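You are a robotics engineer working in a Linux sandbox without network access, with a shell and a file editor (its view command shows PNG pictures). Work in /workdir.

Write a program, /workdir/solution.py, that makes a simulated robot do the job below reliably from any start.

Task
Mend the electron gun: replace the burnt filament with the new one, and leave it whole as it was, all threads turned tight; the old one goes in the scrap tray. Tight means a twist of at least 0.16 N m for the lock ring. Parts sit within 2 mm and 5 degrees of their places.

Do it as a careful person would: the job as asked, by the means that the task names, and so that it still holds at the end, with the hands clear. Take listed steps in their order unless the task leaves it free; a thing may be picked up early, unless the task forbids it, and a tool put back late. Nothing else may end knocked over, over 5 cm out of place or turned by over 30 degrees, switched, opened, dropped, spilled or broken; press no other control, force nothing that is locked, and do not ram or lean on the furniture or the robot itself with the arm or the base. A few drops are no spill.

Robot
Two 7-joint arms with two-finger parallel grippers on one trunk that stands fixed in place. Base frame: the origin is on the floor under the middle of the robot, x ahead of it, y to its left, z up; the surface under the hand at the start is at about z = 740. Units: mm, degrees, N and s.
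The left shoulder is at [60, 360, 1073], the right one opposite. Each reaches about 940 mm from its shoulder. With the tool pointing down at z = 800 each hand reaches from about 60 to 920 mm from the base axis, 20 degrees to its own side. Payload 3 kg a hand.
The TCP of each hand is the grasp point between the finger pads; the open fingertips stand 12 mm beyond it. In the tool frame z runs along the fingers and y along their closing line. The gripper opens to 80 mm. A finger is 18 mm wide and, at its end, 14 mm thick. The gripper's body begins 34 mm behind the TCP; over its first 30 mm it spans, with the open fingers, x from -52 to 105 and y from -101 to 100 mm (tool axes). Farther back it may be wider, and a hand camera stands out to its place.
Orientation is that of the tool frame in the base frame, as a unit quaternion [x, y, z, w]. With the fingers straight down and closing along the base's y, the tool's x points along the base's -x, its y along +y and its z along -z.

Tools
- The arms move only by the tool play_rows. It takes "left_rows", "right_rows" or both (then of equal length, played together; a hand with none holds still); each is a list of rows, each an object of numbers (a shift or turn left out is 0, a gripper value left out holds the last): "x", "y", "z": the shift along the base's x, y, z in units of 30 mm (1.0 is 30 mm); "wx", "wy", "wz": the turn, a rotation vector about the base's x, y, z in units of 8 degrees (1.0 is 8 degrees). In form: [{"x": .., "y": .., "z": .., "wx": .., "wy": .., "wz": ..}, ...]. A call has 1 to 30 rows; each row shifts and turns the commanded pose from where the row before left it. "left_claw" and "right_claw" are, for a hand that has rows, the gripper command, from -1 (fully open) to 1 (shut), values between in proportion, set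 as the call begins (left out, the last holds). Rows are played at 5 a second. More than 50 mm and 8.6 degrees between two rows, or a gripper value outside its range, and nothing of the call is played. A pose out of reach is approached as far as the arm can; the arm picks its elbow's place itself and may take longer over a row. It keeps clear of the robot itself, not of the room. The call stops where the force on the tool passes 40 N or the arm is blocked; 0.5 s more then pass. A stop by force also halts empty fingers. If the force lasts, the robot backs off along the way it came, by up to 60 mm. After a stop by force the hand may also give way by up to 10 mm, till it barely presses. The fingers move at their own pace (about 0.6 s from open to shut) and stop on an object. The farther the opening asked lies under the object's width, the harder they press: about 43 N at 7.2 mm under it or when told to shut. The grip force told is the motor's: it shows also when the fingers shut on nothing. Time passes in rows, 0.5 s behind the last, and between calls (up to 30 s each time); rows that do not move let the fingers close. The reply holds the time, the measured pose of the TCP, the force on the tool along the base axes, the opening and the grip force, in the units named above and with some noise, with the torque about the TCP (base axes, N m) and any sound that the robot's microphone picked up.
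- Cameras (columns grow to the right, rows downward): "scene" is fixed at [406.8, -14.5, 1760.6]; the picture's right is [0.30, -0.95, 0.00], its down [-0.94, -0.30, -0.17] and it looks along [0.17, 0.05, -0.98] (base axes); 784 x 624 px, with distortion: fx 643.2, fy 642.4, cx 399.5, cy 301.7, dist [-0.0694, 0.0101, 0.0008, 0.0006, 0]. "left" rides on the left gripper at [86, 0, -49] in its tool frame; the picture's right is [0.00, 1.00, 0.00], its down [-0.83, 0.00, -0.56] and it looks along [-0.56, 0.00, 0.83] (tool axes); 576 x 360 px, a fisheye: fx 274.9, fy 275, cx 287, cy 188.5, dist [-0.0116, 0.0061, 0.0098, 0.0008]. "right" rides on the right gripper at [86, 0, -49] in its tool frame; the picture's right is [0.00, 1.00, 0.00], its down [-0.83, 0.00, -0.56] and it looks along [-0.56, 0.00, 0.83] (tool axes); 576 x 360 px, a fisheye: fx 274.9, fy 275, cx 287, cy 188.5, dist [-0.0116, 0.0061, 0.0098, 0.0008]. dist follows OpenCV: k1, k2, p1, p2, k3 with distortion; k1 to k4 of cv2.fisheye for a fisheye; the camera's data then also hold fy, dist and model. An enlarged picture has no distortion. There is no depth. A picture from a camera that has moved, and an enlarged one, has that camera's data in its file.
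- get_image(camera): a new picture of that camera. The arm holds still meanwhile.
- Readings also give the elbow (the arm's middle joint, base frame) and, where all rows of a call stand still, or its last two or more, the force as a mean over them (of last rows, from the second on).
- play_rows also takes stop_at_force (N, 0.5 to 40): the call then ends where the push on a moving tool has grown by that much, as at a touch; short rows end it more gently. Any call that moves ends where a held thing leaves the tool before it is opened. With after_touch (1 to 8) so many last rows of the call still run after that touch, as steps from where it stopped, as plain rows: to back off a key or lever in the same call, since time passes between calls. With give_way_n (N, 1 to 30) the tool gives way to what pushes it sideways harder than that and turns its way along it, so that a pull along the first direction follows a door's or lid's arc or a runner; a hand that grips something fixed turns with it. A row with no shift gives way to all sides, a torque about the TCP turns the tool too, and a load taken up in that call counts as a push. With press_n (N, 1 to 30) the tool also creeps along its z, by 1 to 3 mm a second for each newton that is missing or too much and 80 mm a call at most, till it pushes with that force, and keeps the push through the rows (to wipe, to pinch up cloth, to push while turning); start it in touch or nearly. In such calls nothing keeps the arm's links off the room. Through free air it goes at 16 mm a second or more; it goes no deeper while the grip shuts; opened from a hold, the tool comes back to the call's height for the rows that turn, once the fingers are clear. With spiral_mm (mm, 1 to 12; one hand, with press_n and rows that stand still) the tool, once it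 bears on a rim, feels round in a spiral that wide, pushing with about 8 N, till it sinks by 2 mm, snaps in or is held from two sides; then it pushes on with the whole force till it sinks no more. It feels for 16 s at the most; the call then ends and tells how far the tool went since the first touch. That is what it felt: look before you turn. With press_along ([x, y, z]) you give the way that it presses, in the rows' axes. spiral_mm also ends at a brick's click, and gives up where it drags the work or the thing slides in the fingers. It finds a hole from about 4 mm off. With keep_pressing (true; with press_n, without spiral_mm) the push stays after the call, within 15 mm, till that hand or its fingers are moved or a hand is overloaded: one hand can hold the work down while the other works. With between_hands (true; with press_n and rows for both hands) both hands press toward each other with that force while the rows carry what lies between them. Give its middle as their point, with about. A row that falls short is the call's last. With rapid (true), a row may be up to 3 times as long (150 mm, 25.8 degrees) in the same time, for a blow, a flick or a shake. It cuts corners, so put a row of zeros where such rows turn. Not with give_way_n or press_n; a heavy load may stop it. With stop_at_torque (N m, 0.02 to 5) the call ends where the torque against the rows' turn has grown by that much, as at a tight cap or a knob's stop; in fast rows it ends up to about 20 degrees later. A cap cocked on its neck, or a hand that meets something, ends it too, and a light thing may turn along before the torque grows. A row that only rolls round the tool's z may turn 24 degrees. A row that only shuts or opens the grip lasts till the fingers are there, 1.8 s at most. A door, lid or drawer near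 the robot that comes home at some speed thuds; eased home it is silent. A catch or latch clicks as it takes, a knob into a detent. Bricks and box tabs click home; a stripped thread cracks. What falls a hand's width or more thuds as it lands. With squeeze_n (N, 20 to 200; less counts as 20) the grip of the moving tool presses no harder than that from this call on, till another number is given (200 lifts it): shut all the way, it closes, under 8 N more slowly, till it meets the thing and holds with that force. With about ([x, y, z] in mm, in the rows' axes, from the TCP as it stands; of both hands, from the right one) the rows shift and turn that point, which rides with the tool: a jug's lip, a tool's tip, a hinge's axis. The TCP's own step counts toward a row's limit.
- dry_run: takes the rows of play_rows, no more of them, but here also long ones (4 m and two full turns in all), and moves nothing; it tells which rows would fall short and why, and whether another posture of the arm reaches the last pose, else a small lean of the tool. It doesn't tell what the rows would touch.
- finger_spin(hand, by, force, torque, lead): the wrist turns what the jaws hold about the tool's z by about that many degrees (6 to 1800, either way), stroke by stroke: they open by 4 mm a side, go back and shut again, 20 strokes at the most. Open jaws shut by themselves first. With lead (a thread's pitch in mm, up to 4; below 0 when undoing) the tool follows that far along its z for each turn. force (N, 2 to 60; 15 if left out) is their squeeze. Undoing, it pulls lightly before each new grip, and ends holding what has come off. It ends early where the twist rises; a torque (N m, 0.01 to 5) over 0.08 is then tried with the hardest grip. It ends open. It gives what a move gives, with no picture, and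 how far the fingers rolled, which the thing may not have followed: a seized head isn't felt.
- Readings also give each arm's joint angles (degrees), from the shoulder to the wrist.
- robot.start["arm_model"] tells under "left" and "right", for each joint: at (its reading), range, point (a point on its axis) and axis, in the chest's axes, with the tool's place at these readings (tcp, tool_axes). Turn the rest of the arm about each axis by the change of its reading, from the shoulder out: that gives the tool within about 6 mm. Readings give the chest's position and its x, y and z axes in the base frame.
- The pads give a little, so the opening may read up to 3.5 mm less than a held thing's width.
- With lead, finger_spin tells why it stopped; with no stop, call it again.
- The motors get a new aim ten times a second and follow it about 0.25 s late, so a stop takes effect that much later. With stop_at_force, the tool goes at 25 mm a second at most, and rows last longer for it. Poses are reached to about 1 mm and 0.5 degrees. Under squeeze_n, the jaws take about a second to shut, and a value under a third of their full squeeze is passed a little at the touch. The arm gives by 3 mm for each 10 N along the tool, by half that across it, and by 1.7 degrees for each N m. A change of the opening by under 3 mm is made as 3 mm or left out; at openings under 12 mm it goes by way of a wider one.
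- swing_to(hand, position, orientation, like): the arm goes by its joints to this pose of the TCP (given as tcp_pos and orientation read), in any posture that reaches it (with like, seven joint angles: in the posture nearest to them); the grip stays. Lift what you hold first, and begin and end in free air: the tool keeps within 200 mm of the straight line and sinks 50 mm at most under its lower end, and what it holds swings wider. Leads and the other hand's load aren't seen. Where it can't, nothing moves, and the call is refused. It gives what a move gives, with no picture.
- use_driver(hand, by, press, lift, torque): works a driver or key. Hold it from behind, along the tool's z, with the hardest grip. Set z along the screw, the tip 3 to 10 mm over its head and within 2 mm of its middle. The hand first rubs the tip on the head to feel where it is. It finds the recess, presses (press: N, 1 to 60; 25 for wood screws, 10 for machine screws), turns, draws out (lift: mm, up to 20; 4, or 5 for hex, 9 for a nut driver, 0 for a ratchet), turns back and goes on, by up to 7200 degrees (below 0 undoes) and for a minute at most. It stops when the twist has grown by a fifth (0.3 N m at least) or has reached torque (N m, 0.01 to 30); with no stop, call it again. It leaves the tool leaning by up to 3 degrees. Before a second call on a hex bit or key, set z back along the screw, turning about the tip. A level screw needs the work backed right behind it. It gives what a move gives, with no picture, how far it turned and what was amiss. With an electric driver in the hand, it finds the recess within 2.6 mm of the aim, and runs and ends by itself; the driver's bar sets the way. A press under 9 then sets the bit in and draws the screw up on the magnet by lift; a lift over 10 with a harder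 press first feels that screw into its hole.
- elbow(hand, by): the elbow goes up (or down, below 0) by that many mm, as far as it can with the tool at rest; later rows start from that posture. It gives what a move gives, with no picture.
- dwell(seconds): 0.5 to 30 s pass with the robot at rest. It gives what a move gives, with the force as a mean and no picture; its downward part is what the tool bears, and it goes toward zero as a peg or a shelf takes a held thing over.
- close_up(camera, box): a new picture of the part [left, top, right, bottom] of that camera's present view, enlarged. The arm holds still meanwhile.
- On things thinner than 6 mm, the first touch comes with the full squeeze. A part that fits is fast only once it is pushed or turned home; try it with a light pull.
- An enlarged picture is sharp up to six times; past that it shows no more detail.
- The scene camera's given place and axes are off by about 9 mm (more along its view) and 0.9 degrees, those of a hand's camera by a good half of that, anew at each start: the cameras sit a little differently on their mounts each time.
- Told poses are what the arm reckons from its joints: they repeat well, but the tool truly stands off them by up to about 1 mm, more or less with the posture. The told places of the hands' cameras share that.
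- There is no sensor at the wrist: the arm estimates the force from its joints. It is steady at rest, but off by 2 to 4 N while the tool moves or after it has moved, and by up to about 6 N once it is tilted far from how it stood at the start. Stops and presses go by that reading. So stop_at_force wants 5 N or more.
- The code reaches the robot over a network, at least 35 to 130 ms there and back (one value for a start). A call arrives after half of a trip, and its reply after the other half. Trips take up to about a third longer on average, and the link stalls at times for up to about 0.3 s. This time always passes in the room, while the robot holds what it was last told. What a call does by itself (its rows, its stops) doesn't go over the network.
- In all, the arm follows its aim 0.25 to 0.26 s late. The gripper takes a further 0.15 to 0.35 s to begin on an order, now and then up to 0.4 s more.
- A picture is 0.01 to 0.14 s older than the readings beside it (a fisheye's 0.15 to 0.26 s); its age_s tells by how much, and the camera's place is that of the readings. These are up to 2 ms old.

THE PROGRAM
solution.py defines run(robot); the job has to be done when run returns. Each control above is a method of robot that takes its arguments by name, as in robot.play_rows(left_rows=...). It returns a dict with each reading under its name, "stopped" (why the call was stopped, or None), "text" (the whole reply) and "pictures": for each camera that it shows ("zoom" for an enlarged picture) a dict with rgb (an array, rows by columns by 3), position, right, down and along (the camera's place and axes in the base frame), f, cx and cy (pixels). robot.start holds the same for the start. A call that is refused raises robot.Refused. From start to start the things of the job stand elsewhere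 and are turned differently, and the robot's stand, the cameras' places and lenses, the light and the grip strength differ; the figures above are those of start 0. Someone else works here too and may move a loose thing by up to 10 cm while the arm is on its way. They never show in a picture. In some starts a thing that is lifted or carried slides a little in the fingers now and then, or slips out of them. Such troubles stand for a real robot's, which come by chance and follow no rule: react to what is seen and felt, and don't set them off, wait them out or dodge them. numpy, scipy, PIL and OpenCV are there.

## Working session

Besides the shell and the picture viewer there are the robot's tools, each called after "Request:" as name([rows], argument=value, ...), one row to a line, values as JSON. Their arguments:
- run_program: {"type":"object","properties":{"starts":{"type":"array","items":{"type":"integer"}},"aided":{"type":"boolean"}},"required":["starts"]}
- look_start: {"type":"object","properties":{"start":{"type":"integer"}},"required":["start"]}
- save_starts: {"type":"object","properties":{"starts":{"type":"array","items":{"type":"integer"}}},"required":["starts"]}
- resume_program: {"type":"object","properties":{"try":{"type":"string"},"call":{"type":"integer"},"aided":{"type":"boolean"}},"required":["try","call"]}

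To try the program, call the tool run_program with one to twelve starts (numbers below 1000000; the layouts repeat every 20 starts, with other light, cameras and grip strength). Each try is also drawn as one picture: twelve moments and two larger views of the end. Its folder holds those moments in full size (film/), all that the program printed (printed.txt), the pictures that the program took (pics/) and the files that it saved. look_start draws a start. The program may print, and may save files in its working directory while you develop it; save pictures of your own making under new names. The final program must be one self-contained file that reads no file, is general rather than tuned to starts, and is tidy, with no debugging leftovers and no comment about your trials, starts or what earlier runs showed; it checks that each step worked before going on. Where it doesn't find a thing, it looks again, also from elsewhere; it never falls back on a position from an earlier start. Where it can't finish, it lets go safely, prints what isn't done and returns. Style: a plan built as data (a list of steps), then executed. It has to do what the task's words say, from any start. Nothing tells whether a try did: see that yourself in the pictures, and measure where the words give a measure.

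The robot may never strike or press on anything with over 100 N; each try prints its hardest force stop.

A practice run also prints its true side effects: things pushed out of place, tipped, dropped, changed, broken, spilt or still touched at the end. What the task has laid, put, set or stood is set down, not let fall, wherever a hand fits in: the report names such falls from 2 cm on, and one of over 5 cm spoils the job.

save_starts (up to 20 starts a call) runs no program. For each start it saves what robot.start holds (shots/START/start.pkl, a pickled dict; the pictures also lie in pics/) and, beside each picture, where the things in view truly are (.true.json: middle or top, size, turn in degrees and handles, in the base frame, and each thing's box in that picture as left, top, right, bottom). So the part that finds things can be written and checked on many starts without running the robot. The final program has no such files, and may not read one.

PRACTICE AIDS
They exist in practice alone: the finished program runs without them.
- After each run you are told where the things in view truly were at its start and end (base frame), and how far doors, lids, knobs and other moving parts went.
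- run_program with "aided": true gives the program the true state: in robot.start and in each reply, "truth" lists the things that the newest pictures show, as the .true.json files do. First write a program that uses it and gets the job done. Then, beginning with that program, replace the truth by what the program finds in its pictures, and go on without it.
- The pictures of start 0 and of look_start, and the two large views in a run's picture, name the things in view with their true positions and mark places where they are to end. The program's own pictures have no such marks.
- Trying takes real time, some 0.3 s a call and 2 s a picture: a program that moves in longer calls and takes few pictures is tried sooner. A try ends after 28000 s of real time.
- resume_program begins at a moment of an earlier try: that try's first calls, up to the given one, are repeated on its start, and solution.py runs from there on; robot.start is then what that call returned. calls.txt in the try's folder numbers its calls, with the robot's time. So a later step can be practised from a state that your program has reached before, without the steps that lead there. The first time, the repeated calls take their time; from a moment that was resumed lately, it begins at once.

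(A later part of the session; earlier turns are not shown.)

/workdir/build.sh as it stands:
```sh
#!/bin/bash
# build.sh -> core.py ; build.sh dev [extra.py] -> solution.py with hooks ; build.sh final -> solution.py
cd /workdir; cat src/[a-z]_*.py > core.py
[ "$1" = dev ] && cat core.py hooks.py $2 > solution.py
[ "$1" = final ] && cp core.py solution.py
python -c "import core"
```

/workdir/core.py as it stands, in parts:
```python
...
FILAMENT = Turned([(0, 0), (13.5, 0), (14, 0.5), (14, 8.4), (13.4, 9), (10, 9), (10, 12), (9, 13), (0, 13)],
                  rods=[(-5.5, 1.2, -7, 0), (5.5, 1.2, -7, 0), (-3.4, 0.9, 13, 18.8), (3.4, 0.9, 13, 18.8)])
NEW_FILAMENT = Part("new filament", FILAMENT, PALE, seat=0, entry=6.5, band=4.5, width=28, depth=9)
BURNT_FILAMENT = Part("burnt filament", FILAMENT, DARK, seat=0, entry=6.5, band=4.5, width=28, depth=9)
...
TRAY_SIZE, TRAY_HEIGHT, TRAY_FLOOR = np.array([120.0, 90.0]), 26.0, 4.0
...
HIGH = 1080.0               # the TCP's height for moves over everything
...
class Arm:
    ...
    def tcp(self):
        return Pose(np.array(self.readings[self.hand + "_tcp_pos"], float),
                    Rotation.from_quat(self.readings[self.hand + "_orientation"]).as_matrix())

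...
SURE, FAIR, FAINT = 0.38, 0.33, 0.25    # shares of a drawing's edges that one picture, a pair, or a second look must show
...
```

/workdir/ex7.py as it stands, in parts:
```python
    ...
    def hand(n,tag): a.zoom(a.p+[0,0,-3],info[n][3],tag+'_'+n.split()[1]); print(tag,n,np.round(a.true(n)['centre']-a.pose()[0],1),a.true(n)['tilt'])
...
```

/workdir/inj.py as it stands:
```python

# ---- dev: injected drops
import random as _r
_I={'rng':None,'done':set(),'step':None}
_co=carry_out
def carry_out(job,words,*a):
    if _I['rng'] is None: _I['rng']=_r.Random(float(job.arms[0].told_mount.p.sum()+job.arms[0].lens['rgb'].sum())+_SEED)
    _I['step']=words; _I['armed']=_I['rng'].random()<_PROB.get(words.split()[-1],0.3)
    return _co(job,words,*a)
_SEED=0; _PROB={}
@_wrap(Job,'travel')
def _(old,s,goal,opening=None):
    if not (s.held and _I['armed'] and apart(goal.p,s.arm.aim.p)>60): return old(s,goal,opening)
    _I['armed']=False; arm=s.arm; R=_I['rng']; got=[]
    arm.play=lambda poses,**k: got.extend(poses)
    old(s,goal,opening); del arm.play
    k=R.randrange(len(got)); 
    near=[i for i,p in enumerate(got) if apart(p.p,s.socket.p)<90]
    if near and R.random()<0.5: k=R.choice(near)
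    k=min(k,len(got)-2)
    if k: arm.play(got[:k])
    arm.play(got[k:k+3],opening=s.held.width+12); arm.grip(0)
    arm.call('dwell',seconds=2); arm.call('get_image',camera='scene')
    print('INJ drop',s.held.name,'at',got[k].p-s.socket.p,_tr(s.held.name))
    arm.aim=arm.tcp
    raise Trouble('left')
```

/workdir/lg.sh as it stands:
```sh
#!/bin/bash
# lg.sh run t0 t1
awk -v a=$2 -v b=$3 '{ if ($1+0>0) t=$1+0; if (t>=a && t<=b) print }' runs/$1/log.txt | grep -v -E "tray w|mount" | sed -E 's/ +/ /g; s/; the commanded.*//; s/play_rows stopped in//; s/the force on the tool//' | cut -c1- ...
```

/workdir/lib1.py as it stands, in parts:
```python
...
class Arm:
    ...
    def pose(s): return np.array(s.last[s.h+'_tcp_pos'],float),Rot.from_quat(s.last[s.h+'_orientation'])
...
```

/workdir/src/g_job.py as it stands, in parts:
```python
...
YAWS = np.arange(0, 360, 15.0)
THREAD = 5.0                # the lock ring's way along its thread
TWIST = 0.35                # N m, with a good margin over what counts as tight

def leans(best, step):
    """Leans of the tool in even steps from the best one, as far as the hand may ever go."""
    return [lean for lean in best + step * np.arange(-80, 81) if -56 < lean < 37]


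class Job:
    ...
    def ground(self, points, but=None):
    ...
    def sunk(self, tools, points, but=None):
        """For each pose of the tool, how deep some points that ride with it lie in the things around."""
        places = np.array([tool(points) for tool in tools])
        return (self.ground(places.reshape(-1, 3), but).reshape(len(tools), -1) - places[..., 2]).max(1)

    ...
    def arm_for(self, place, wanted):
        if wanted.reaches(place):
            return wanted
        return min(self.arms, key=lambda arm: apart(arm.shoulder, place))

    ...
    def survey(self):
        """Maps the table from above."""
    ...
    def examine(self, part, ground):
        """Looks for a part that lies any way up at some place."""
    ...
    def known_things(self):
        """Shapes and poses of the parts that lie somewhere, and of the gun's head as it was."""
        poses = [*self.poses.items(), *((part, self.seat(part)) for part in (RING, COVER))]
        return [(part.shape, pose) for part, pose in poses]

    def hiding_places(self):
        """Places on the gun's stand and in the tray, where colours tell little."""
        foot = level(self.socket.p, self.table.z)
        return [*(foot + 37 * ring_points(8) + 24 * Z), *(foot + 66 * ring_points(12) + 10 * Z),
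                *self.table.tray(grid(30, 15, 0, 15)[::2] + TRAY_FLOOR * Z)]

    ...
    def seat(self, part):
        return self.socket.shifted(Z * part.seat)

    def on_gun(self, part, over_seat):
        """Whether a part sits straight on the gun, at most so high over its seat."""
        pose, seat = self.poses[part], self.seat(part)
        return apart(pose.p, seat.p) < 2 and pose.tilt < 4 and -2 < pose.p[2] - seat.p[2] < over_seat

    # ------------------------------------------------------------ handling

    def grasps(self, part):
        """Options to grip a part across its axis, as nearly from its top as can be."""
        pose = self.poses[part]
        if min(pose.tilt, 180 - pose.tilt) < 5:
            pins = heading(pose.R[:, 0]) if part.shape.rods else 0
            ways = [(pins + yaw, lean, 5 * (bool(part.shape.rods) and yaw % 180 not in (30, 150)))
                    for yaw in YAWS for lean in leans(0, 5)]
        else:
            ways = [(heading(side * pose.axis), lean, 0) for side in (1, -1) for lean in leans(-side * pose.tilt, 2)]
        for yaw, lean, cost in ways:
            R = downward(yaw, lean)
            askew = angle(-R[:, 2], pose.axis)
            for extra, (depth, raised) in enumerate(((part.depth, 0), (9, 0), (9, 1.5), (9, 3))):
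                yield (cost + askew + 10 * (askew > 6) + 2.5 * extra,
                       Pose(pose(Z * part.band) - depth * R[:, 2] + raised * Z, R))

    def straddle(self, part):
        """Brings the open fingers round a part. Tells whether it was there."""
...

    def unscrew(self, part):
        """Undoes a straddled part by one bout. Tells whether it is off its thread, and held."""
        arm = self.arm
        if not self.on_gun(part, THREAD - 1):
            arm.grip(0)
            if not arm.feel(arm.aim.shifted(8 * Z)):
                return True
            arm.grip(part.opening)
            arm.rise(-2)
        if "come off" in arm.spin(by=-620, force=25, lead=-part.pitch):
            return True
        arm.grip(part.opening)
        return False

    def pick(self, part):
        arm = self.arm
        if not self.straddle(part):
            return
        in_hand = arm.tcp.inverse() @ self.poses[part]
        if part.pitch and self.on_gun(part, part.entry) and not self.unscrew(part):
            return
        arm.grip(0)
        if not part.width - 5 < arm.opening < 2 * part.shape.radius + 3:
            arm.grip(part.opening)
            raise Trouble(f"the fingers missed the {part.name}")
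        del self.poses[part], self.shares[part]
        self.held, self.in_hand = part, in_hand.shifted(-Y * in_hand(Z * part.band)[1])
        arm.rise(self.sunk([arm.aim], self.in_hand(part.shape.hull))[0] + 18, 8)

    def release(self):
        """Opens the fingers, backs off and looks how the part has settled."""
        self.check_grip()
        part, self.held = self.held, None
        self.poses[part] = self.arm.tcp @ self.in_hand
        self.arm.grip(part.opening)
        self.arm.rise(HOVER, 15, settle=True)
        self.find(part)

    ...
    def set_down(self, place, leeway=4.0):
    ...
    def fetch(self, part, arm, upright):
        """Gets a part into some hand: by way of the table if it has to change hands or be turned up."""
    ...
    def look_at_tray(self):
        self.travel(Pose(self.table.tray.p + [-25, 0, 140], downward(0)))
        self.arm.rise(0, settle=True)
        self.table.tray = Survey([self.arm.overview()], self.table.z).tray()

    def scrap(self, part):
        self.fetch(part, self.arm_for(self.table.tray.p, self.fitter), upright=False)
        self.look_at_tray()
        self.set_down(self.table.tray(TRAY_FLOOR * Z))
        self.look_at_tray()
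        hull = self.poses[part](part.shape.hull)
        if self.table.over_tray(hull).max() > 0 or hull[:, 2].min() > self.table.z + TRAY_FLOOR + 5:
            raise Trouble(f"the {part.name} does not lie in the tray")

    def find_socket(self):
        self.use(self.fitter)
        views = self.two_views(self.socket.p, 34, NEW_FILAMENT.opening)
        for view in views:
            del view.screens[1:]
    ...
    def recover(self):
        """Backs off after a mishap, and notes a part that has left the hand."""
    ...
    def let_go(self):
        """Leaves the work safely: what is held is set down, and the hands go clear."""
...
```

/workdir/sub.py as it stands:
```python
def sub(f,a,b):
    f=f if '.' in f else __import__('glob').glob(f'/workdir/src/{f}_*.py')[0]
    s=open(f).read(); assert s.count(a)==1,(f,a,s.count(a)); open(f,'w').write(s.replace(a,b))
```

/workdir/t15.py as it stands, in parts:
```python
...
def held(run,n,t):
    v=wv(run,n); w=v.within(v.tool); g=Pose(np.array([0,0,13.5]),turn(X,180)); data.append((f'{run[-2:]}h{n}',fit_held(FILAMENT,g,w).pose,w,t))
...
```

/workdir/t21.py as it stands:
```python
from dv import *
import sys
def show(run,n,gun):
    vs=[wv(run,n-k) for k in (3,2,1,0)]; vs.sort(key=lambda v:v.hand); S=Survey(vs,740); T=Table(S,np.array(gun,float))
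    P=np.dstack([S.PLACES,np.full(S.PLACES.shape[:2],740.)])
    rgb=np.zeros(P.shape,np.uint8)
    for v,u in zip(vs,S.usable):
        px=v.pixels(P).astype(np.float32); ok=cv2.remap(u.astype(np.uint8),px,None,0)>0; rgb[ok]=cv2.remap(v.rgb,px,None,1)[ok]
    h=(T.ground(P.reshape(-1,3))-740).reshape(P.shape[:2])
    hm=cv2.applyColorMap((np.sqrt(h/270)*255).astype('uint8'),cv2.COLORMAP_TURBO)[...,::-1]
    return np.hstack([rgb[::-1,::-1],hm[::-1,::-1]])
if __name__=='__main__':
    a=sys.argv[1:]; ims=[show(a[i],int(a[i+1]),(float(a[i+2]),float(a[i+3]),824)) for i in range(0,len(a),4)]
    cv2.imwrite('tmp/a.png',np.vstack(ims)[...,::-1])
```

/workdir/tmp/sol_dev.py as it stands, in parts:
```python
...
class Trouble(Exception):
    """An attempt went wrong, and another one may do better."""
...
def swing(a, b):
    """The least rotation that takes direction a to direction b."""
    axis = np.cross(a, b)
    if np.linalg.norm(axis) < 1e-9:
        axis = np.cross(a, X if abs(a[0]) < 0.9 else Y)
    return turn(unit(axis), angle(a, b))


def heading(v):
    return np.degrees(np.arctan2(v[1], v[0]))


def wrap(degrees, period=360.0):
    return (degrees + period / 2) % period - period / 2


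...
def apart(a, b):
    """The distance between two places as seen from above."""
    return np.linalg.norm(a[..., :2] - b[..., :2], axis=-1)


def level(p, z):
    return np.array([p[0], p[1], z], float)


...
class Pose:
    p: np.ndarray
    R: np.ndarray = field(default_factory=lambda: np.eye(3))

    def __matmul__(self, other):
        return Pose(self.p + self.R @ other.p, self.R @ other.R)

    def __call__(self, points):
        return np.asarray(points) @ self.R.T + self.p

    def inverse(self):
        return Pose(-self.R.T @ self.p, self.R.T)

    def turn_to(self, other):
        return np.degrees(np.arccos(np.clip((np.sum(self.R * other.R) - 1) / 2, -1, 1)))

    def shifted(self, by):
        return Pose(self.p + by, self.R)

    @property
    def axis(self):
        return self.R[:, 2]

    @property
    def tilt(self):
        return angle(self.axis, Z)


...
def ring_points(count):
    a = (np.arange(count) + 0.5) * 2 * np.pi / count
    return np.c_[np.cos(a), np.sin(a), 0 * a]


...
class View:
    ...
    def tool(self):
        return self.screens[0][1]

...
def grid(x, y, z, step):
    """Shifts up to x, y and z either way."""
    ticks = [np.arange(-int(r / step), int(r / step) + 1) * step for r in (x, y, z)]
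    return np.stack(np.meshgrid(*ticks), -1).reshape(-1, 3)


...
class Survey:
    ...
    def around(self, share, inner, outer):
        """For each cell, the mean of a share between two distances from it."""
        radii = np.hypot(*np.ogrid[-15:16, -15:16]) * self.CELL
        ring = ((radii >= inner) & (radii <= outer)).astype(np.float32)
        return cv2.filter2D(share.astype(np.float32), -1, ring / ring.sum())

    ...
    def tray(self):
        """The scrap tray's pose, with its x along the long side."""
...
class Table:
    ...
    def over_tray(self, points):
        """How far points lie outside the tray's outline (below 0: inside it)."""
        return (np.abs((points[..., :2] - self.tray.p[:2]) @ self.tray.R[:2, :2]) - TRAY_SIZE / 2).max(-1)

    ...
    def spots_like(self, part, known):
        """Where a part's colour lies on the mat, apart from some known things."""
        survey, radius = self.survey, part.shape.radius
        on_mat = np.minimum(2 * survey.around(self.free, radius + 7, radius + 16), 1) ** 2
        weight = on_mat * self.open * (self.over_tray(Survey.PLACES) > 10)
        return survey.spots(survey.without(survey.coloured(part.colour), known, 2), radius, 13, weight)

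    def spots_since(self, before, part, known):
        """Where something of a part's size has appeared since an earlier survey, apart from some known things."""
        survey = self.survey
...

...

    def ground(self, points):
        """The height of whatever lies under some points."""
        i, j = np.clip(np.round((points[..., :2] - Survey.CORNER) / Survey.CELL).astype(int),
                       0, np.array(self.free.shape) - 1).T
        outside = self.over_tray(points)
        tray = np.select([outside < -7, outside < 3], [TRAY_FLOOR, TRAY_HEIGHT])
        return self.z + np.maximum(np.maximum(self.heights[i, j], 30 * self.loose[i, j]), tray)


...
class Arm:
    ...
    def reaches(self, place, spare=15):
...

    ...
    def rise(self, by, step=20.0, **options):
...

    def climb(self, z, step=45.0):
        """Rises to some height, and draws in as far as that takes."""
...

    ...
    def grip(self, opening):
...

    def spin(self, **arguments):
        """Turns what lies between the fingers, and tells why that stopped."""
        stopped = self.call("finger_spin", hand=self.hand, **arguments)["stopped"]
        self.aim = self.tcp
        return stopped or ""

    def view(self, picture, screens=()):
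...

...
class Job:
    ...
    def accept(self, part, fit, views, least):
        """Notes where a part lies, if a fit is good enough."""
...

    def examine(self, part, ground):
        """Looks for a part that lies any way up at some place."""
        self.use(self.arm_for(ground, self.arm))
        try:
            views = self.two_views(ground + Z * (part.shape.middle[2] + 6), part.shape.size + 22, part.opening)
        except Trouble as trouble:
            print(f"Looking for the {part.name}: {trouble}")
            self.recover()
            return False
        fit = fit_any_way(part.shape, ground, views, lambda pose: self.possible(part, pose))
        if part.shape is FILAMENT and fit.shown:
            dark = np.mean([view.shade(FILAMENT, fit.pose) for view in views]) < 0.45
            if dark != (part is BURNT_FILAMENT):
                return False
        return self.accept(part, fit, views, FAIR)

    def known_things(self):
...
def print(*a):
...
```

```bash
cd /workdir && ./lg.sh 019_start88 630 775 150 | grep -v "cannot reach" | head -20; python t21.py 019_start82 36 620 100 019_start88 42 570 150; python -c "
import cv2
a=cv2.imread('tmp/a.png'); b=cv2.imread('runs/019_start88/film.png'); print(b.shape)
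import glob; f=sorted(glob.glob('runs/019_start88/film/*')); print(f)
"
```

```text
 685.2 NO w76 x2 burnt filament [563. 129. 768.9] tilt 110.8 share 0.00 
 710.6 spots w80 [[717, 90]]
 710.6 spots w80 [[714, 87], [516, 111], [510, 159], [516, 189]]
 757.4 saw w82 x2 burnt filament [714. 89.9 749.8] tilt 144.6 share 0.58 spin -122 shade 0.30 
Trying to put the burnt filament in the scrap tray: the left hand finds no way there
Trying to put the burnt filament in the scrap tray: the left hand finds no way there
Trying to put the burnt filament in the scrap tray: the left hand finds no way there
Trying to put the burnt filament in the scrap tray: the left hand finds no way there
Trying to put the burnt filament in the scrap tray: the left hand finds no way there
Not done: put the burnt filament in the scrap tray; find the holes of the socket; plug in the new filament; put back the spacer ring; put back the gri
(1000, 1280, 3)
['runs/019_start88/film/00_0s.png', 'runs/019_start88/film/01_25s.png', 'runs/019_start88/film/02_44s.png', 'runs/019_start88/film/03_105s.png', 'runs/019_start88/film/04_187s.png', 'runs/019_start88/film/05_230s.png', 'runs/019_start88/film/06_290s.png', 'runs/019_start88/film/07_354s.png', 'runs/019_start88/film/08_420s.png', 'runs/019_start88/film/09_524s.png', 'runs/019_start88/film/10_629s.png', 'runs/019_start88/film/11_773s.png']
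```

View /workdir/tmp/a.png

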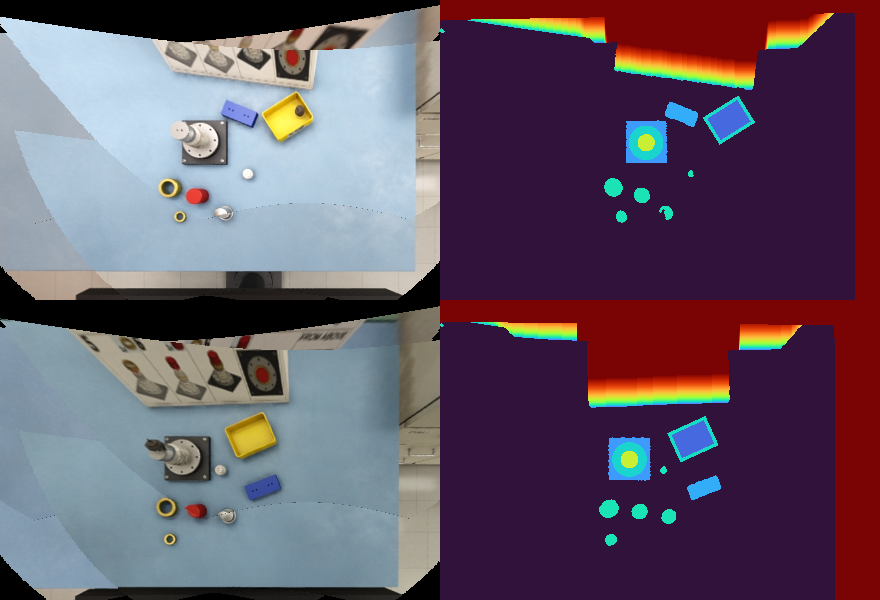

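View /workdir/runs/019_start88/film.png

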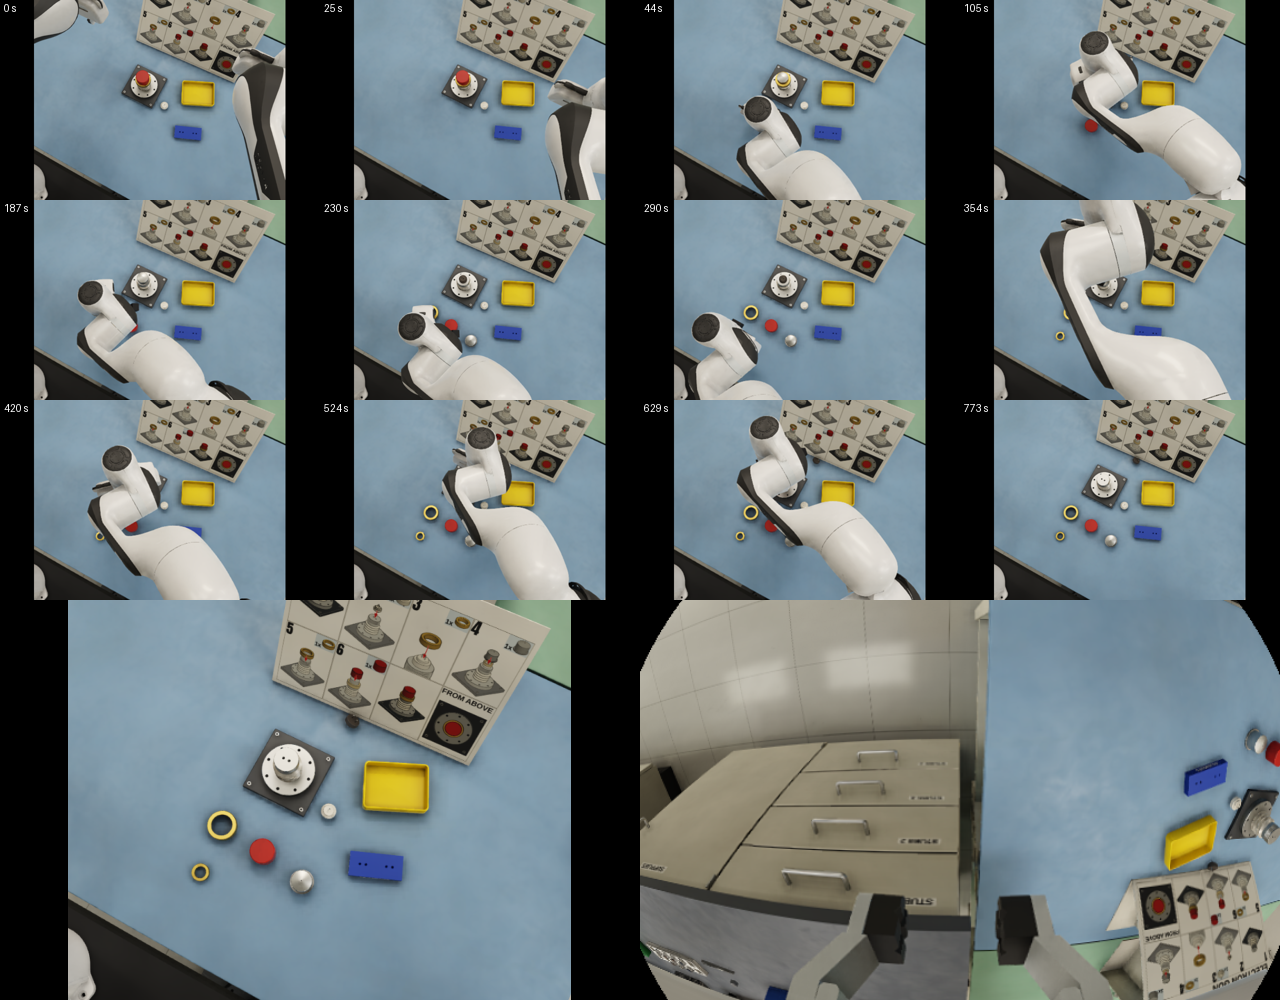

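```bash
cd /workdir && for r in runs/01[569]*; do grep -H -B2 -A6 "held thing left" $r/log.txt | grep -E "feel|held w|left the tool.*\[|saw|NO|INJ" | sed -E 's/ +/ /g; s/; the comma[^[]*//; s/play_rows stopped in//; s/runs.//; s/.log.txt//' | cut -c1-140; done | head -50
```

```text
015_start63- 198.4 feel right [569.9 200.4 843.6] yaw -135 lean 0 off [-0.4 0.1 -0.1] j7 -162.1
015_start63- 201.2 held w17 grid cup True [ 0.4 -0.1 5.7] askew 0.3 share 0.57 moved [ 0.1 -0.1 -0.2] w 36.9 
015_start63: 204.0 !  row 7 (right hand): the held thing left the tool[] [432.3 77.8 844. ] 0.0 [0.0, -1.4, -0.8]
015_start63- 210.5 NO w19 x2 grid cup [420.8 93.3 771.7] tilt 121.0 share 0.05 truth [394.0, 95.0, 755.0] 0
015_start63- 243.4 saw w25 x2 grid cup [394.3 94.8 755.3] tilt 0.4 share 0.46 truth [394.0, 95.0, 755.0] 0
015_start63- 249.1 saw w26 x1 grid cup [394.1 95.1 754.8] tilt 0.6 share 0.52 truth [394.0, 95.0, 755.0] 0
015_start63- 254.0 feel right [394.1 95.2 759.3] yaw 90 lean 0 off [ 0.2 0.6 -0.2] j7 0.1
015_start69- 206.3 feel right [619.3 1. 845.9] yaw -150 lean 0 off [0.6 0.2 0.3] j7 -155.5
015_start69- 209.2 held w20 spacer ring True [-0.6 -0.2 9.3] askew 0.8 share 0.74 moved [ 0. -0.2 0.6] w 30.9 
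015_start69: 211.4 !  row 5 (right hand): the held thing left the tool['heard: thud'] [536.1 -71.5 830.6] 0.0 [-0.4, 1.7, -0.9]
015_start69- 219.4 NO w22 x2 spacer ring [556.5 -61.5 760.8] tilt 119.7 share 0.15 
015_start69- 250.7 NO w28 x2 spacer ring [ 717.4 -305. 759.1] tilt 82.2 share 0.23 truth [466.0, -465.0, 756.0] 90
015_start69- 262.8 NO w30 x2 spacer ring [ 734. -214.7 749.1] tilt 70.8 share 0.15 truth [466.0, -465.0, 756.0] 90
015_start69- 271.9 saw w32 x2 spacer ring [ 465.9 -464. 756.4] tilt 89.8 share 0.61 truth [466.0, -465.0, 756.0] 90
015_start75- 182.5 feel right [569.6 200.3 845. ] yaw -150 lean 0 off [0. 0. 0.1] j7 -148.0
015_start75- 185.5 held w20 spacer ring True [0.2 0.1 8. ] askew 0.5 share 0.81 moved [ 0.2 0.1 -0.7] w 31.2 
015_start75: 189.3 !  row 13 (right hand): the held thing left the tool; the comm [] [371.6 288.1 782.4] 0.0 [-1.9, -1.4, 0.8]
015_start75- 195.5 saw w22 x2 spacer ring [380.3 275.2 744.8] tilt 0.7 share 0.55 truth [380.0, 275.0, 744.0] 0
015_start75- 200.3 saw w23 x1 spacer ring [380.1 276. 744. ] tilt 0.2 share 0.81 truth [380.0, 275.0, 744.0] 0
015_start75- 205.0 feel right [380.1 276. 752.5] yaw -240 lean 0 off [-0.6 0.6 0.9] j7 -45.5
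015_start75- 207.7 held w24 spacer ring True [ 1.2 -0. 9.2] askew 0.2 share 0.80 moved [ 0.4 -0. -0.2] w 31.2 
015_start75- 211.6 feel right [371.4 289. 752.7] yaw -240 lean 0 off [-0.2 0.2 0.6] j7 -44.3
015_start75- 214.1 saw w25 x1 spacer ring [372. 288.1 744.4] tilt 0.2 share 0.80 truth [372.0, 288.0, 744.0] 0
015_start76- 316.1 saw w38 x1 spacer ring [521.6 327.5 743.9] tilt 0.4 share 0.82 truth [522.0, 327.0, 744.0] 0
015_start76- 321.3 feel left [521.6 327.5 752.4] yaw 60 lean 0 off [0. 0. 0.1] j7 52.3
015_start76: 324.3 !  row 3 (left hand): the held thing left the tool[] [521.2 327.5 770.7] 0.0 [-0.4, 0.7, -1.5]
015_start76- 330.7 saw w40 x2 spacer ring [520.6 327.1 744.7] tilt 0.7 share 0.55 truth [521.0, 327.0, 744.0] 0
015_start76- 335.4 saw w41 x1 spacer ring [521.2 326.8 743.9] tilt 0.2 share 0.82 truth [521.0, 327.0, 744.0] 0
015_start76- 340.5 feel left [521.2 326.8 752.4] yaw -30 lean 0 off [0.3 0.2 0.7] j7 -22.4
015_start76- 342.9 held w42 spacer ring True [0.1 0.1 9. ] askew 0.6 share 0.79 moved [-0. 0.1 -0.1] w 30.4 
015_start76- 346.2 held w43 spacer ring True [0.1 0.1 9. ] askew 0.6 share 0.74 moved [ 0. -0. -0.] w 30.4 
015_start76- 350.6 feel left [619.9 199.8 844.5] yaw -28 lean 0 off [-0.2 -0.4 1.7] j7 -9.3
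016_start82- 268.7 feel right [620.5 99. 844.1] yaw 90 lean 0 off [-0.2 -0.3 -0.1] j7 -37.7
016_start82- 271.9 held w29 grid cup True [-0.9 -0.1 5.8] askew 0.7 share 0.67 moved [-0.6 -0.1 -0. ] w 37.9 
016_start82: 274.6 !  row 6 (right hand): the held thing left the tool['heard: thud'] [465.4 150.5 847.9] 0.0 [-0.7, 1.0, -0.9]
016_start82- 281.1 NO w31 x2 grid cup [488.6 179.7 762.5] tilt 88.0 share 0.19 truth [311.0, 153.0, 755.0] 0
016_start82- 316.6 saw w37 x2 grid cup [311.5 153.1 754.2] tilt 0.4 share 0.44 truth [311.0, 153.0, 755.0] 0
016_start82- 322.0 saw w38 x1 grid cup [311.7 152.4 754.8] tilt 0.2 share 0.61 truth [311.0, 153.0, 755.0] 0
016_start82- 326.9 feel right [311.7 152.4 759.3] yaw 90 lean 0 off [-0.4 -0.2 -0.4] j7 -62.7
019_start83: 110.2 !  row 2 (right hand): the held thing left the tool[] [566.3 196.8 894.4] 0.0 [-0.2, -0.4, 1.2]
019_start83- 120.0 saw w16 x2 lock ring [569.4 200. 825.9] tilt 1.0 share 0.59 truth [570.0, 200.0, 826.0] 0
019_start83- 129.4 saw w17 x1 lock ring [569.8 199.9 825.9] tilt 0.7 share 0.67 truth [570.0, 200.0, 826.0] 0
019_start83- 134.3 feel right [569.8 199.9 831.4] yaw -240 lean 0 off [0.3 0.5 0.2] j7 -62.6
019_start83- 190.9 saw w18 x1 lock ring [570. 199.9 828.1] tilt 0.8 share 0.58 truth [570.0, 200.0, 828.0] 0
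019_start83- 195.8 feel right [570. 199.9 833.6] yaw -180 lean 0 off [-0.1 0.4 0.1] j7 -120.0
```

```bash
cd /workdir && cat > tmp/e1.py <<'E'
from sub import sub
sub('a','''    """An attempt went wrong, and another one may do better."""
''','''    """An attempt went wrong, and another one may do better."""


class NoWay(Trouble):
    """The hand has no room for something, or the arm does not reach it."""
''')
sub('g','raise Trouble(f"the {arm.hand} hand finds no way there")','raise NoWay(f"the {arm.hand} hand finds no way there")')
sub('g','''        """For each pose of the tool, how deep some points that ride with it lie in the things around."""
        places = np.array([tool(points) for tool in tools])
        return (self.ground(places.reshape(-1, 3), but).reshape(len(tools), -1) - places[..., 2]).max(1)
''','''        """For each pose of the tool, how deep some points that ride with it lie in the things around.
        A part that is astray may lie on top of any of them."""
        places = np.array([tool(points) for tool in tools])
        heights = self.ground(places.reshape(-1, 3), but).reshape(len(tools), -1) + 30 * bool(self.missing)
        return (heights - places[..., 2]).max(1)
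''')
sub('g','''        """Finds a missing part: where it was last, or else wherever it may be on the table."""
        last = self.missing[part]
        if self.examine(part, last):
            return
        self.survey()
        table, known = self.table, self.known_things()
        places = table.spots_since(self.first, part, known) + table.spots_like(part, known)[:2]
        places += sorted(self.hiding_places(), key=lambda place: apart(place, last))[:14]
        if not any(self.examine(part, place) for place in places if self.arm_for(place, self.arm).reaches(place, -60)):
            raise Trouble(f"the {part.name} is nowhere to be seen")
''','''        tried = []
        for place in self.likely_places(part):
            new = all(np.linalg.norm(place - other) > 10 for other in tried)
            if new and any(arm.reaches(place, -60) for arm in self.arms):
                if self.examine(part, place):
                    return
                tried.append(place)
        raise Trouble(f"the {part.name} is nowhere to be seen")
''')
sub('g','''    def hiding_places(self):
        """Places on the gun's stand and in the tray, where colours tell little."""
        foot = level(self.socket.p, self.table.z)
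        return [*(foot + 37 * ring_points(8) + 24 * Z), *(foot + 66 * ring_points(12) + 10 * Z),
                *self.table.tray(grid(30, 15, 0, 15)[::2] + TRAY_FLOOR * Z)]
''','''    def on_ground(self, place):
        return level(place, self.ground(place[None])[0])

    def likely_places(self, part):
        """Where a missing part may lie: where it was last, where a survey shows it, or hidden by the gun."""
        last, on_gun = self.missing[part], [self.seat(part).p, self.on_ground(self.socket.p)]
        yield from on_gun * bool(apart(last, self.socket.p) < 50) + [last]
        self.survey()
        yield from map(self.on_ground, self.table.spots_since(self.first, part, self.known_things()))
        yield from self.table.spots_like(part, self.known_things())[:2] + on_gun
        stand = self.socket.p + np.r_[37 * ring_points(8), 66 * ring_points(12)]
        yield from map(self.on_ground, sorted(stand, key=lambda place: apart(place, last))[:10])
''')
sub('g','''            over_gun = apart(arm.tcp.p, self.socket.p) < 20
            self.missing[part] = self.seat(part).p if over_gun else level(arm.tcp.p, self.table.z)
''','''            self.missing[part] = self.on_ground(arm.tcp.p)
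''')
E
python tmp/e1.py; grep -n "def recover" -B3 -A24 src/g_job.py
```

```text
486-
487-    # ------------------------------------------------------------ mishaps
488-
489:    def recover(self):
490-        """Backs off after a mishap, and notes a part that has left the hand."""
491-        arm = self.arm
492-        arm.climb(min(arm.aim.p[2] + 35, HIGH), 12)
493-        if self.held and arm.opening < 3:
494-            part, self.held = self.held, None
495-            self.missing[part] = self.on_ground(arm.tcp.p)
496-
497-    def let_go(self):
498-        """Leaves the work safely: what is held is set down, and the hands go clear."""
499-        for _ in range(3):
500-            try:
501-                self.recover()
502-                if self.held:
503-                    self.set_down(self.free_place(60, {self.arm}), leeway=20)
504-                return self.stand_clear()
505-            except Trouble as trouble:
506-                print(f"While letting go: {trouble}")
507-
508-
```

```bash
cd /workdir && cat > solution.py <<'E'
import numpy as np
def run(robot):
    def go(rows,**k):
        r=robot.play_rows(right_rows=rows,**k); print(k,len(rows),(r['stopped'] or '')[:110],r['right_tcp_pos'],r['right_force'],r['right_gripper_width']); return r
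    z0=robot.start['right_tcp_pos'][2]
    def reset():
        r=go([{}],right_claw=-0.7); r=go([{'z':(z0-r['right_tcp_pos'][2])/30},{}]); go([{}],right_claw=1,squeeze_n=40)
    for d in (3,3,4):
        go([{'z':0.5/30}]*(2*d)+[{},{}]); reset()
    go([{'z':1.14/30}]*7,stop_at_force=8); reset()
    go([{'z':1.5/30}]*6); reset()
    go([{'z':3/30}]*3); reset()
    go([{'z':3/30}]*8)
    go([{}],right_claw=-0.7)
E
```

```text
(no output)
```

Request:
resume_program(try="019_start83", call=55, aided=true)

```text
start 83: the program ran to its end; ended at 145 s after 26 calls; force stops 0; side effects: none; picture: runs/021_start83/film.png
truly, at the start (base frame, mm): new filament middle [527.0, -97.0, 753.0], turned 58.0 degrees; dust cover middle [570.0, 200.0, 846.0], turned -90.0 degrees; lock ring middle [570.0, 200.0, 823.0], turned -90.0 degrees; gun scrap top [634.0, 11.0, 744.0], turned -93.0 degrees; scrap tray middle [634.0, 11.0, 753.0], turned -93.0 degrees; leaflet middle [765.0, 304.0, 873.0], turned -93.0 degrees; filament holder middle [521.0, 18.0, 747.0], turned -70.0 degrees
truly, at the end (base frame, mm): new filament middle [527.0, -97.0, 753.0], turned 58.0 degrees; grid cup middle [570.0, 200.0, 840.0], turned -90.0 degrees; dust cover middle [423.0, 261.0, 754.0], turned -90.0 degrees; lock ring middle [570.0, 200.0, 826.0], turned -179.0 degrees; gun scrap top [634.0, 11.0, 744.0], turned -93.0 degrees; leaflet middle [765.0, 304.0, 873.0], turned -93.0 degrees; filament holder middle [521.0, 18.0, 747.0], turned -70.0 degrees; scrap tray middle [634.0, 11.0, 753.0], turned -93.0 degrees
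{} 8  [569.8, 199.8, 831.5] [3.9, -0.8, -5.4] 53.6
{'right_claw': -0.7} 1  [569.7, 199.8, 831.5] [0.0, -0.8, -0.4] 68.4
{} 2  [569.8, 199.7, 831.5] [0.0, -0.8, -0.5] 68.4
{'right_claw': 1, 'squeeze_n': 40} 1  [569.8, 199.7, 831.5] [0.0, -0.9, -0.4] 53.6
{} 8  [569.8, 199.7, 831.5] [4.4, 2.0, -11.0] 53.6
{'right_claw': -0.7} 1  [569.8, 199.8, 831.5] [-0.1, -0.7, -0.4] 68.4
{} 2  [569.8, 199.7, 831.5] [-0.1, -0.7, -0.4] 68.4
{'right_claw': 1, 'squeeze_n': 40} 1  [569.8, 199.7, 831.5] [0.1, -0.8, -0.4] 53.6
{} 10  [569.7, 199.6, 831.7] [6.5, 4.9, -17.7] 53.6
{'right_claw': -0.7} 1  [569.8, 199.7, 831.8] [0.0, -0.8, -0.5] 68.4
{} 2  [569.3, 200.2, 841.0] [-0.2, -0.2, -0.1] 68.4
{'right_claw': 1, 'squeeze_n': 40} 1  [569.7, 199.8, 841.2] [1.7, -1.6, 0.7] 53.2
{'stop_at_force': 8} 7 stopped in row 5 (right hand): the force on the tool changed by as much as was asked; the commanded pose now l [569.7, 199.7, 841.2] [0.5, -0.3, 0.6] 53.2
{'right_claw': -0.7} 1  [568.9, 200.5, 841.1] [0.2, 0.1, 0.2] 68.0
{} 2  [569.3, 200.6, 831.7] [0.0, 0.8, 0.7] 68.0
{'right_claw': 1, 'squeeze_n': 40} 1  [569.8, 199.8, 832.0] [1.3, -0.5, 0.7] 53.6
{} 6  [569.8, 199.8, 832.1] [7.0, 5.5, -14.6] 53.6
{'right_claw': -0.7} 1  [569.7, 199.9, 832.1] [-0.2, 1.3, 0.7] 68.4
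{} 2  [569.2, 200.1, 839.7] [-0.4, -0.2, -0.2] 68.4
{'right_claw': 1, 'squeeze_n': 40} 1  [569.6, 199.7, 839.7] [1.4, -2.2, 0.3] 53.2
{} 3  [569.6, 199.7, 839.7] [6.6, 4.1, -15.3] 53.2
{'right_claw': -0.7} 1  [569.5, 199.8, 839.7] [-0.2, -0.3, 0.2] 68.0
{} 2  [569.4, 200.3, 840.7] [0.3, -0.7, 0.4] 68.0
{'right_claw': 1, 'squeeze_n': 40} 1  [569.8, 199.9, 840.6] [1.8, -1.4, 1.5] 53.2
{} 8 stopped in row 7 (right hand): the held thing left the tool; the commanded pose is now the measured one [569.5, 200.6, 860.8] [-0.2, 0.1, 0.0] 42.9
{'right_claw': -0.7} 1  [569.5, 200.6, 860.6] [-0.3, -0.3, 0.2] 68.0
```

```bash
cd /workdir && cat > solution.py <<'E'
import numpy as np
def run(robot):
    def go(rows,**k):
        r=robot.play_rows(right_rows=rows,**k); print(k,len(rows),(r['stopped'] or '')[:210],r['right_tcp_pos'],r['right_force'],r['right_gripper_width']); return r
    go([{}]+[{'z':1.14/30}]*7,stop_at_force=8)
    go([{'z':3.9/30}]*9)
    go([{}],right_claw=-0.7)
E
```

```text
(no output)
```

Request:
resume_program(try="019_start83", call=55, aided=true)

```text
start 83: the program ran to its end; ended at 111 s after 3 calls; force stops 0; side effects: none; picture: runs/022_start83/film.png
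truly, at the start (base frame, mm): new filament middle [527.0, -97.0, 753.0], turned 58.0 degrees; dust cover middle [570.0, 200.0, 846.0], turned -90.0 degrees; lock ring middle [570.0, 200.0, 823.0], turned -90.0 degrees; gun scrap top [634.0, 11.0, 744.0], turned -93.0 degrees; scrap tray middle [634.0, 11.0, 753.0], turned -93.0 degrees; leaflet middle [765.0, 304.0, 873.0], turned -93.0 degrees; filament holder middle [521.0, 18.0, 747.0], turned -70.0 degrees
truly, at the end (base frame, mm): new filament middle [527.0, -97.0, 753.0], turned 58.0 degrees; grid cup middle [571.0, 200.0, 840.0], turned -90.0 degrees; dust cover middle [423.0, 261.0, 754.0], turned -90.0 degrees; lock ring middle [570.0, 200.0, 826.0], turned -179.0 degrees; gun scrap top [634.0, 11.0, 744.0], turned -93.0 degrees; leaflet middle [765.0, 304.0, 873.0], turned -93.0 degrees; filament holder middle [521.0, 18.0, 747.0], turned -70.0 degrees; scrap tray middle [634.0, 11.0, 753.0], turned -93.0 degrees
{'stop_at_force': 8} 8 stopped in row 6 (right hand): the force on the tool changed by as much as was asked; the commanded pose now lies on the row's line, as far along as the tool got [569.8, 199.8, 831.5] [1.1, -1.4, -0.4] 53.6
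{} 9 stopped in row 8 (right hand): the held thing left the tool; the commanded pose is now the measured one [570.3, 201.6, 867.8] [-0.3, 0.2, 1.2] 0.0
{'right_claw': -0.7} 1  [570.2, 201.7, 866.8] [-0.4, 0.2, 1.2] 68.0
```

```bash
cd /workdir && cat > tmp/e1.py <<'E'
from sub import sub
import re
g=open('src/g_job.py').read()
a=g.index('    def unscrew(self'); b=g.index('    def release(self')
g=g[:a]+'''    def unscrew(self, part):
        """Undoes a straddled part by one bout. Tells whether it is off its thread, and held."""
        arm = self.arm
        thread_left = max(self.seat(part).p[2] + THREAD - self.poses[part].p[2], 0)
        enough = 360 * thread_left / part.pitch + 300
        if "come off" in arm.spin(by=-min(enough, BOUT), force=25, lead=-part.pitch):
            return True
        if enough <= BOUT and arm.lifts():
            return True
        arm.grip(part.opening)
        return False

    def pick(self, part):
        arm = self.arm
        if not self.straddle(part):
            return
        in_hand = arm.tcp.inverse() @ self.poses[part]
        if part.pitch and apart(self.poses[part].p, self.socket.p) < 5 and not self.unscrew(part):
            return
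        arm.grip(0)
        if not part.width - 5 < arm.opening < 2 * part.shape.radius + 3:
            raise Trouble(f"the fingers missed the {part.name}")
        arm.rise(9, 3)
        del self.poses[part], self.shares[part]
        # The closing fingers have centred the part and squared it up.
        R = swing(in_hand.axis, in_hand.axis * [1, 0, 1]) @ in_hand.R
        self.held, self.in_hand = part, Pose(in_hand(Z * part.band) * [1, 0, 1] - R[:, 2] * part.band, R)
        arm.rise(max(self.sunk([arm.aim], self.in_hand(part.shape.hull))[0] + 18, 0), 8)

'''+g[b:]
a=g.index('    def recover(self'); b=g.index('    def let_go(self')
g=g[:a]+'''    def recover(self):
        """Backs off after a mishap, and notes a part that has left the hand."""
        arm = self.arm
        if self.held and arm.opening < 3:
            part, self.held = self.held, None
            self.missing[part] = self.table.floor(arm.tcp.p)
        if arm.squeezing and not self.held:
            arm.grip(min(arm.opening + 14, 80))
        arm.climb(min(arm.aim.p[2] + 35, HIGH), 4)

'''+g[b:]
open('src/g_job.py','w').write(g)
sub('g','''    def on_ground(self, place):
        return level(place, self.ground(place[None])[0])

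''','')
sub('g','''        last, on_gun = self.missing[part], [self.seat(part).p, self.on_ground(self.socket.p)]
''','''        last, on_gun = self.missing[part], [self.seat(part).p, level(self.socket.p, self.ground(self.socket.p[None])[0])]
''')
sub('g','map(self.on_ground, self.table.spots','map(self.table.floor, self.table.spots')
sub('g','map(self.on_ground, sorted','map(self.table.floor, sorted')
sub('g','''TWIST = 0.35''','''BOUT = 700.0                # it is undone by so much at most, before it is looked at again
TWIST = 0.35''')
sub('e','''    def ground(self, points):
        """The height of whatever lies under some points."""''','''    def floor(self, place):
        """The point that a thing near some place would rest on."""
        return level(place, self.ground(place + grid(8, 8, 0, 8), loose=0).min())

    def ground(self, points, loose=30.0):
        """The height of whatever lies under some points; unknown loose things count as so high."""''')
sub('e','30 * self.loose[i, j]','loose * self.loose[i, j]')
sub('f','''    @property
    def joints(self):''','''    @property
    def squeezing(self):
        return self.readings[self.hand + "_grasp_force"] > 3

    @property
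    def joints(self):''')
sub('f','''    def spin(self, **arguments):''','''    def lifts(self):
        """Shuts the fingers, and tells whether what they hold follows a light pull."""
        self.grip(0)
        z = self.tcp.p[2]
        self.rise(3, 0.5, settle=True)
        return self.tcp.p[2] > z + 1.2

    def spin(self, **arguments):''')
sub('g','''            ways = [(heading(side * pose.axis), lean, 0) for side in (1, -1) for lean in leans(-side * pose.tilt, 2)]
''','''            ways = [(heading(side * pose.axis), lean, 0) for side in (1, -1) for lean in leans(-side * pose.tilt, 2)]
            ways += [(heading(pose.axis) + yaw, lean, 80 + 40 * abs(np.sin(np.radians(yaw))))
                     for yaw in YAWS if 0 < abs(wrap(yaw, 180)) < 70 for lean in leans(0, 7)]
''')
sub('g','''        self.fetch(part, self.arm_for(self.table.tray.p, self.fitter), upright=False)
        self.look_at_tray()
        self.set_down(self.table.tray(TRAY_FLOOR * Z))
        self.look_at_tray()
        hull = self.poses[part](part.shape.hull)
        if self.table.over_tray(hull).max() > 0 or hull[:, 2].min() > self.table.z + TRAY_FLOOR + 5:
            raise Trouble(f"the {part.name} does not lie in the tray")
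''','''        try:
            self.fetch(part, self.arm_for(self.table.tray.p, self.fitter), upright=False)
        except NoWay:
            if self.in_tray(part):
                return
            raise
        self.look_at_tray()
        self.set_down(self.table.tray(TRAY_FLOOR * Z))
        self.look_at_tray()
        if not self.in_tray(part):
            raise Trouble(f"the {part.name} does not lie in the tray")
''')
sub('g','''    # ------------------------------------------------------------ handling
''','''    def in_tray(self, part):
        if part not in self.poses:
            return False
        hull = self.poses[part](part.shape.hull)
        return self.table.over_tray(hull).max() < 2 and hull[:, 2].min() < self.table.z + TRAY_FLOOR + 5

    # ------------------------------------------------------------ handling
''')
E
python tmp/e1.py; ./build.sh dev inj.py; ./lg.sh 019_start93 330 480 170 | grep -v "cannot reach" | head -30
```

```text
 332.5 feel right [569.5 0.2 837.3] yaw 60 lean 0 off [ 0.1 -0.2 0.8] j7 1.9
 335.4 held w38 burnt filament True [-0.1 -0. 9.7] askew 0.3 share 0.71 moved [ 0.1 -0. -0.1] w 26.8 spin 150
INJ drop burnt filament at [ 24.3 -50.8 42.7] truth [646.0, -275.0, 751.0] 138
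Trying to put the burnt filament in the scrap tray: left
 355.3 NO w40 x2 burnt filament [606. -74.3 760.9] tilt 131.2 share 0.22 spin 92 shade 0.50 truth [646.0, -275.0, 751.0] 138
 386.7 spots w44 [[642, -273], [771, -222], [681, -213]]
 386.7 spots w44 [[642, -270], [507, 3], [186, 15], [849, -267]]
 406.9 saw w46 x2 burnt filament [ 646. -274.1 750.2] tilt 138.4 share 0.69 spin 172 shade 0.34 truth [646.0, -275.0, 751.0] 138
 411.8 saw w47 x1 burnt filament [ 645.9 -274.5 750.6] tilt 137.2 share 0.73 spin -9 shade 0.41 truth [646.0, -275.0, 751.0] 138
 415.7 !  row 8 (right hand):  changed by as muc [] [ 646.2 -275.7 778.5] 41.8 [2.2, 0.8, 1.4]
 415.7 feel right [ 645.3 -275.5 764. ] yaw 60 lean -1 touch off [ 0.9 -0.2 14.5] j7 -36.5
Trying to put the burnt filament in the scrap tray: the fingers met something beside the burnt filament
 419.4 saw w48 x1 burnt filament [ 645.7 -274.5 750.6] tilt 138.5 share 0.74 spin 172 shade 0.42 truth [646.0, -275.0, 751.0] 138
 424.5 feel right [ 646.9 -272.4 763.3] yaw 61 lean -25 off [ 0.1 -0.3 1.3] j7 -26.7
 427.0 held w49 burnt filament False [-1. 0. 12.1] askew 113.8 share 0.72 moved [ 0.9 0. -0.7] w 26.4 spin -102
 443.4 feel right [ 733.4 -261.1 767.6] yaw -255 lean 24 off [ 1.2 -0.8 0.8] j7 -98.4
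 446.2 saw w51 x1 burnt filament [ 730.9 -254.1 757.5] tilt 90.2 share 0.73 spin -164 shade 0.25 truth [731.0, -255.0, 758.0] 90
Done: put the burnt filament in the scrap tray
 461.1 socket w54 [569.3 0. 823.6] spin 90.3 share 0.85
Done: find the holes of the socket
 465.1 saw w55 x1 new filament [ 495.3 -148.8 754.2] tilt 0.3 share 0.73 spin 99 shade 1.13 truth [496.0, -149.0, 753.0] 0
 469.9 saw w56 x1 new filament [ 495.3 -149.2 753.9] tilt 0.4 share 0.67 spin -75 shade 1.02 truth [496.0, -149.0, 753.0] 0
 475.6 feel right [ 495.3 -149.2 760.9] yaw -225 lean 0 off [ 0.8 -0.2 -0.3] j7 -76.5
 478.7 held w57 new filament True [-0.3 -0. 8.7] askew 0.5 share 0.64 moved [ 0.4 -0. -0.1] w 26.8 spin 30
```

```bash
cd /workdir && cat > tmp/e1.py <<'E'
from sub import sub
sub('g','''        if part.shape is FILAMENT and fit.shown:
            dark = np.mean([view.shade(FILAMENT, fit.pose) for view in views]) < 0.45
            if dark != (part is BURNT_FILAMENT):
                return False
        return self.accept(part, fit, views, FAIR)
''','''        return not self.twin(part, fit, views) and self.accept(part, fit, views, FAIR)
''')
sub('g','''    def examine(self, part, ground):''','''    def twin(self, part, fit, views):
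        """Whether a fit for one filament shows the other."""
        if part.shape is not FILAMENT or not fit.shown:
            return False
        shade = np.mean([view.shade(FILAMENT, fit.pose) for view in views])
        other, unlike = (NEW_FILAMENT, shade > 0.6) if part is BURNT_FILAMENT else (BURNT_FILAMENT, shade < 0.45)
        return unlike or other in self.poses and np.linalg.norm(self.poses[other].p - fit.pose.p) < 12

    def examine(self, part, ground):''')
E
python tmp/e1.py; ./build.sh dev inj.py; rm -rf runs/02[012]_*
```

```text
(no output)
```

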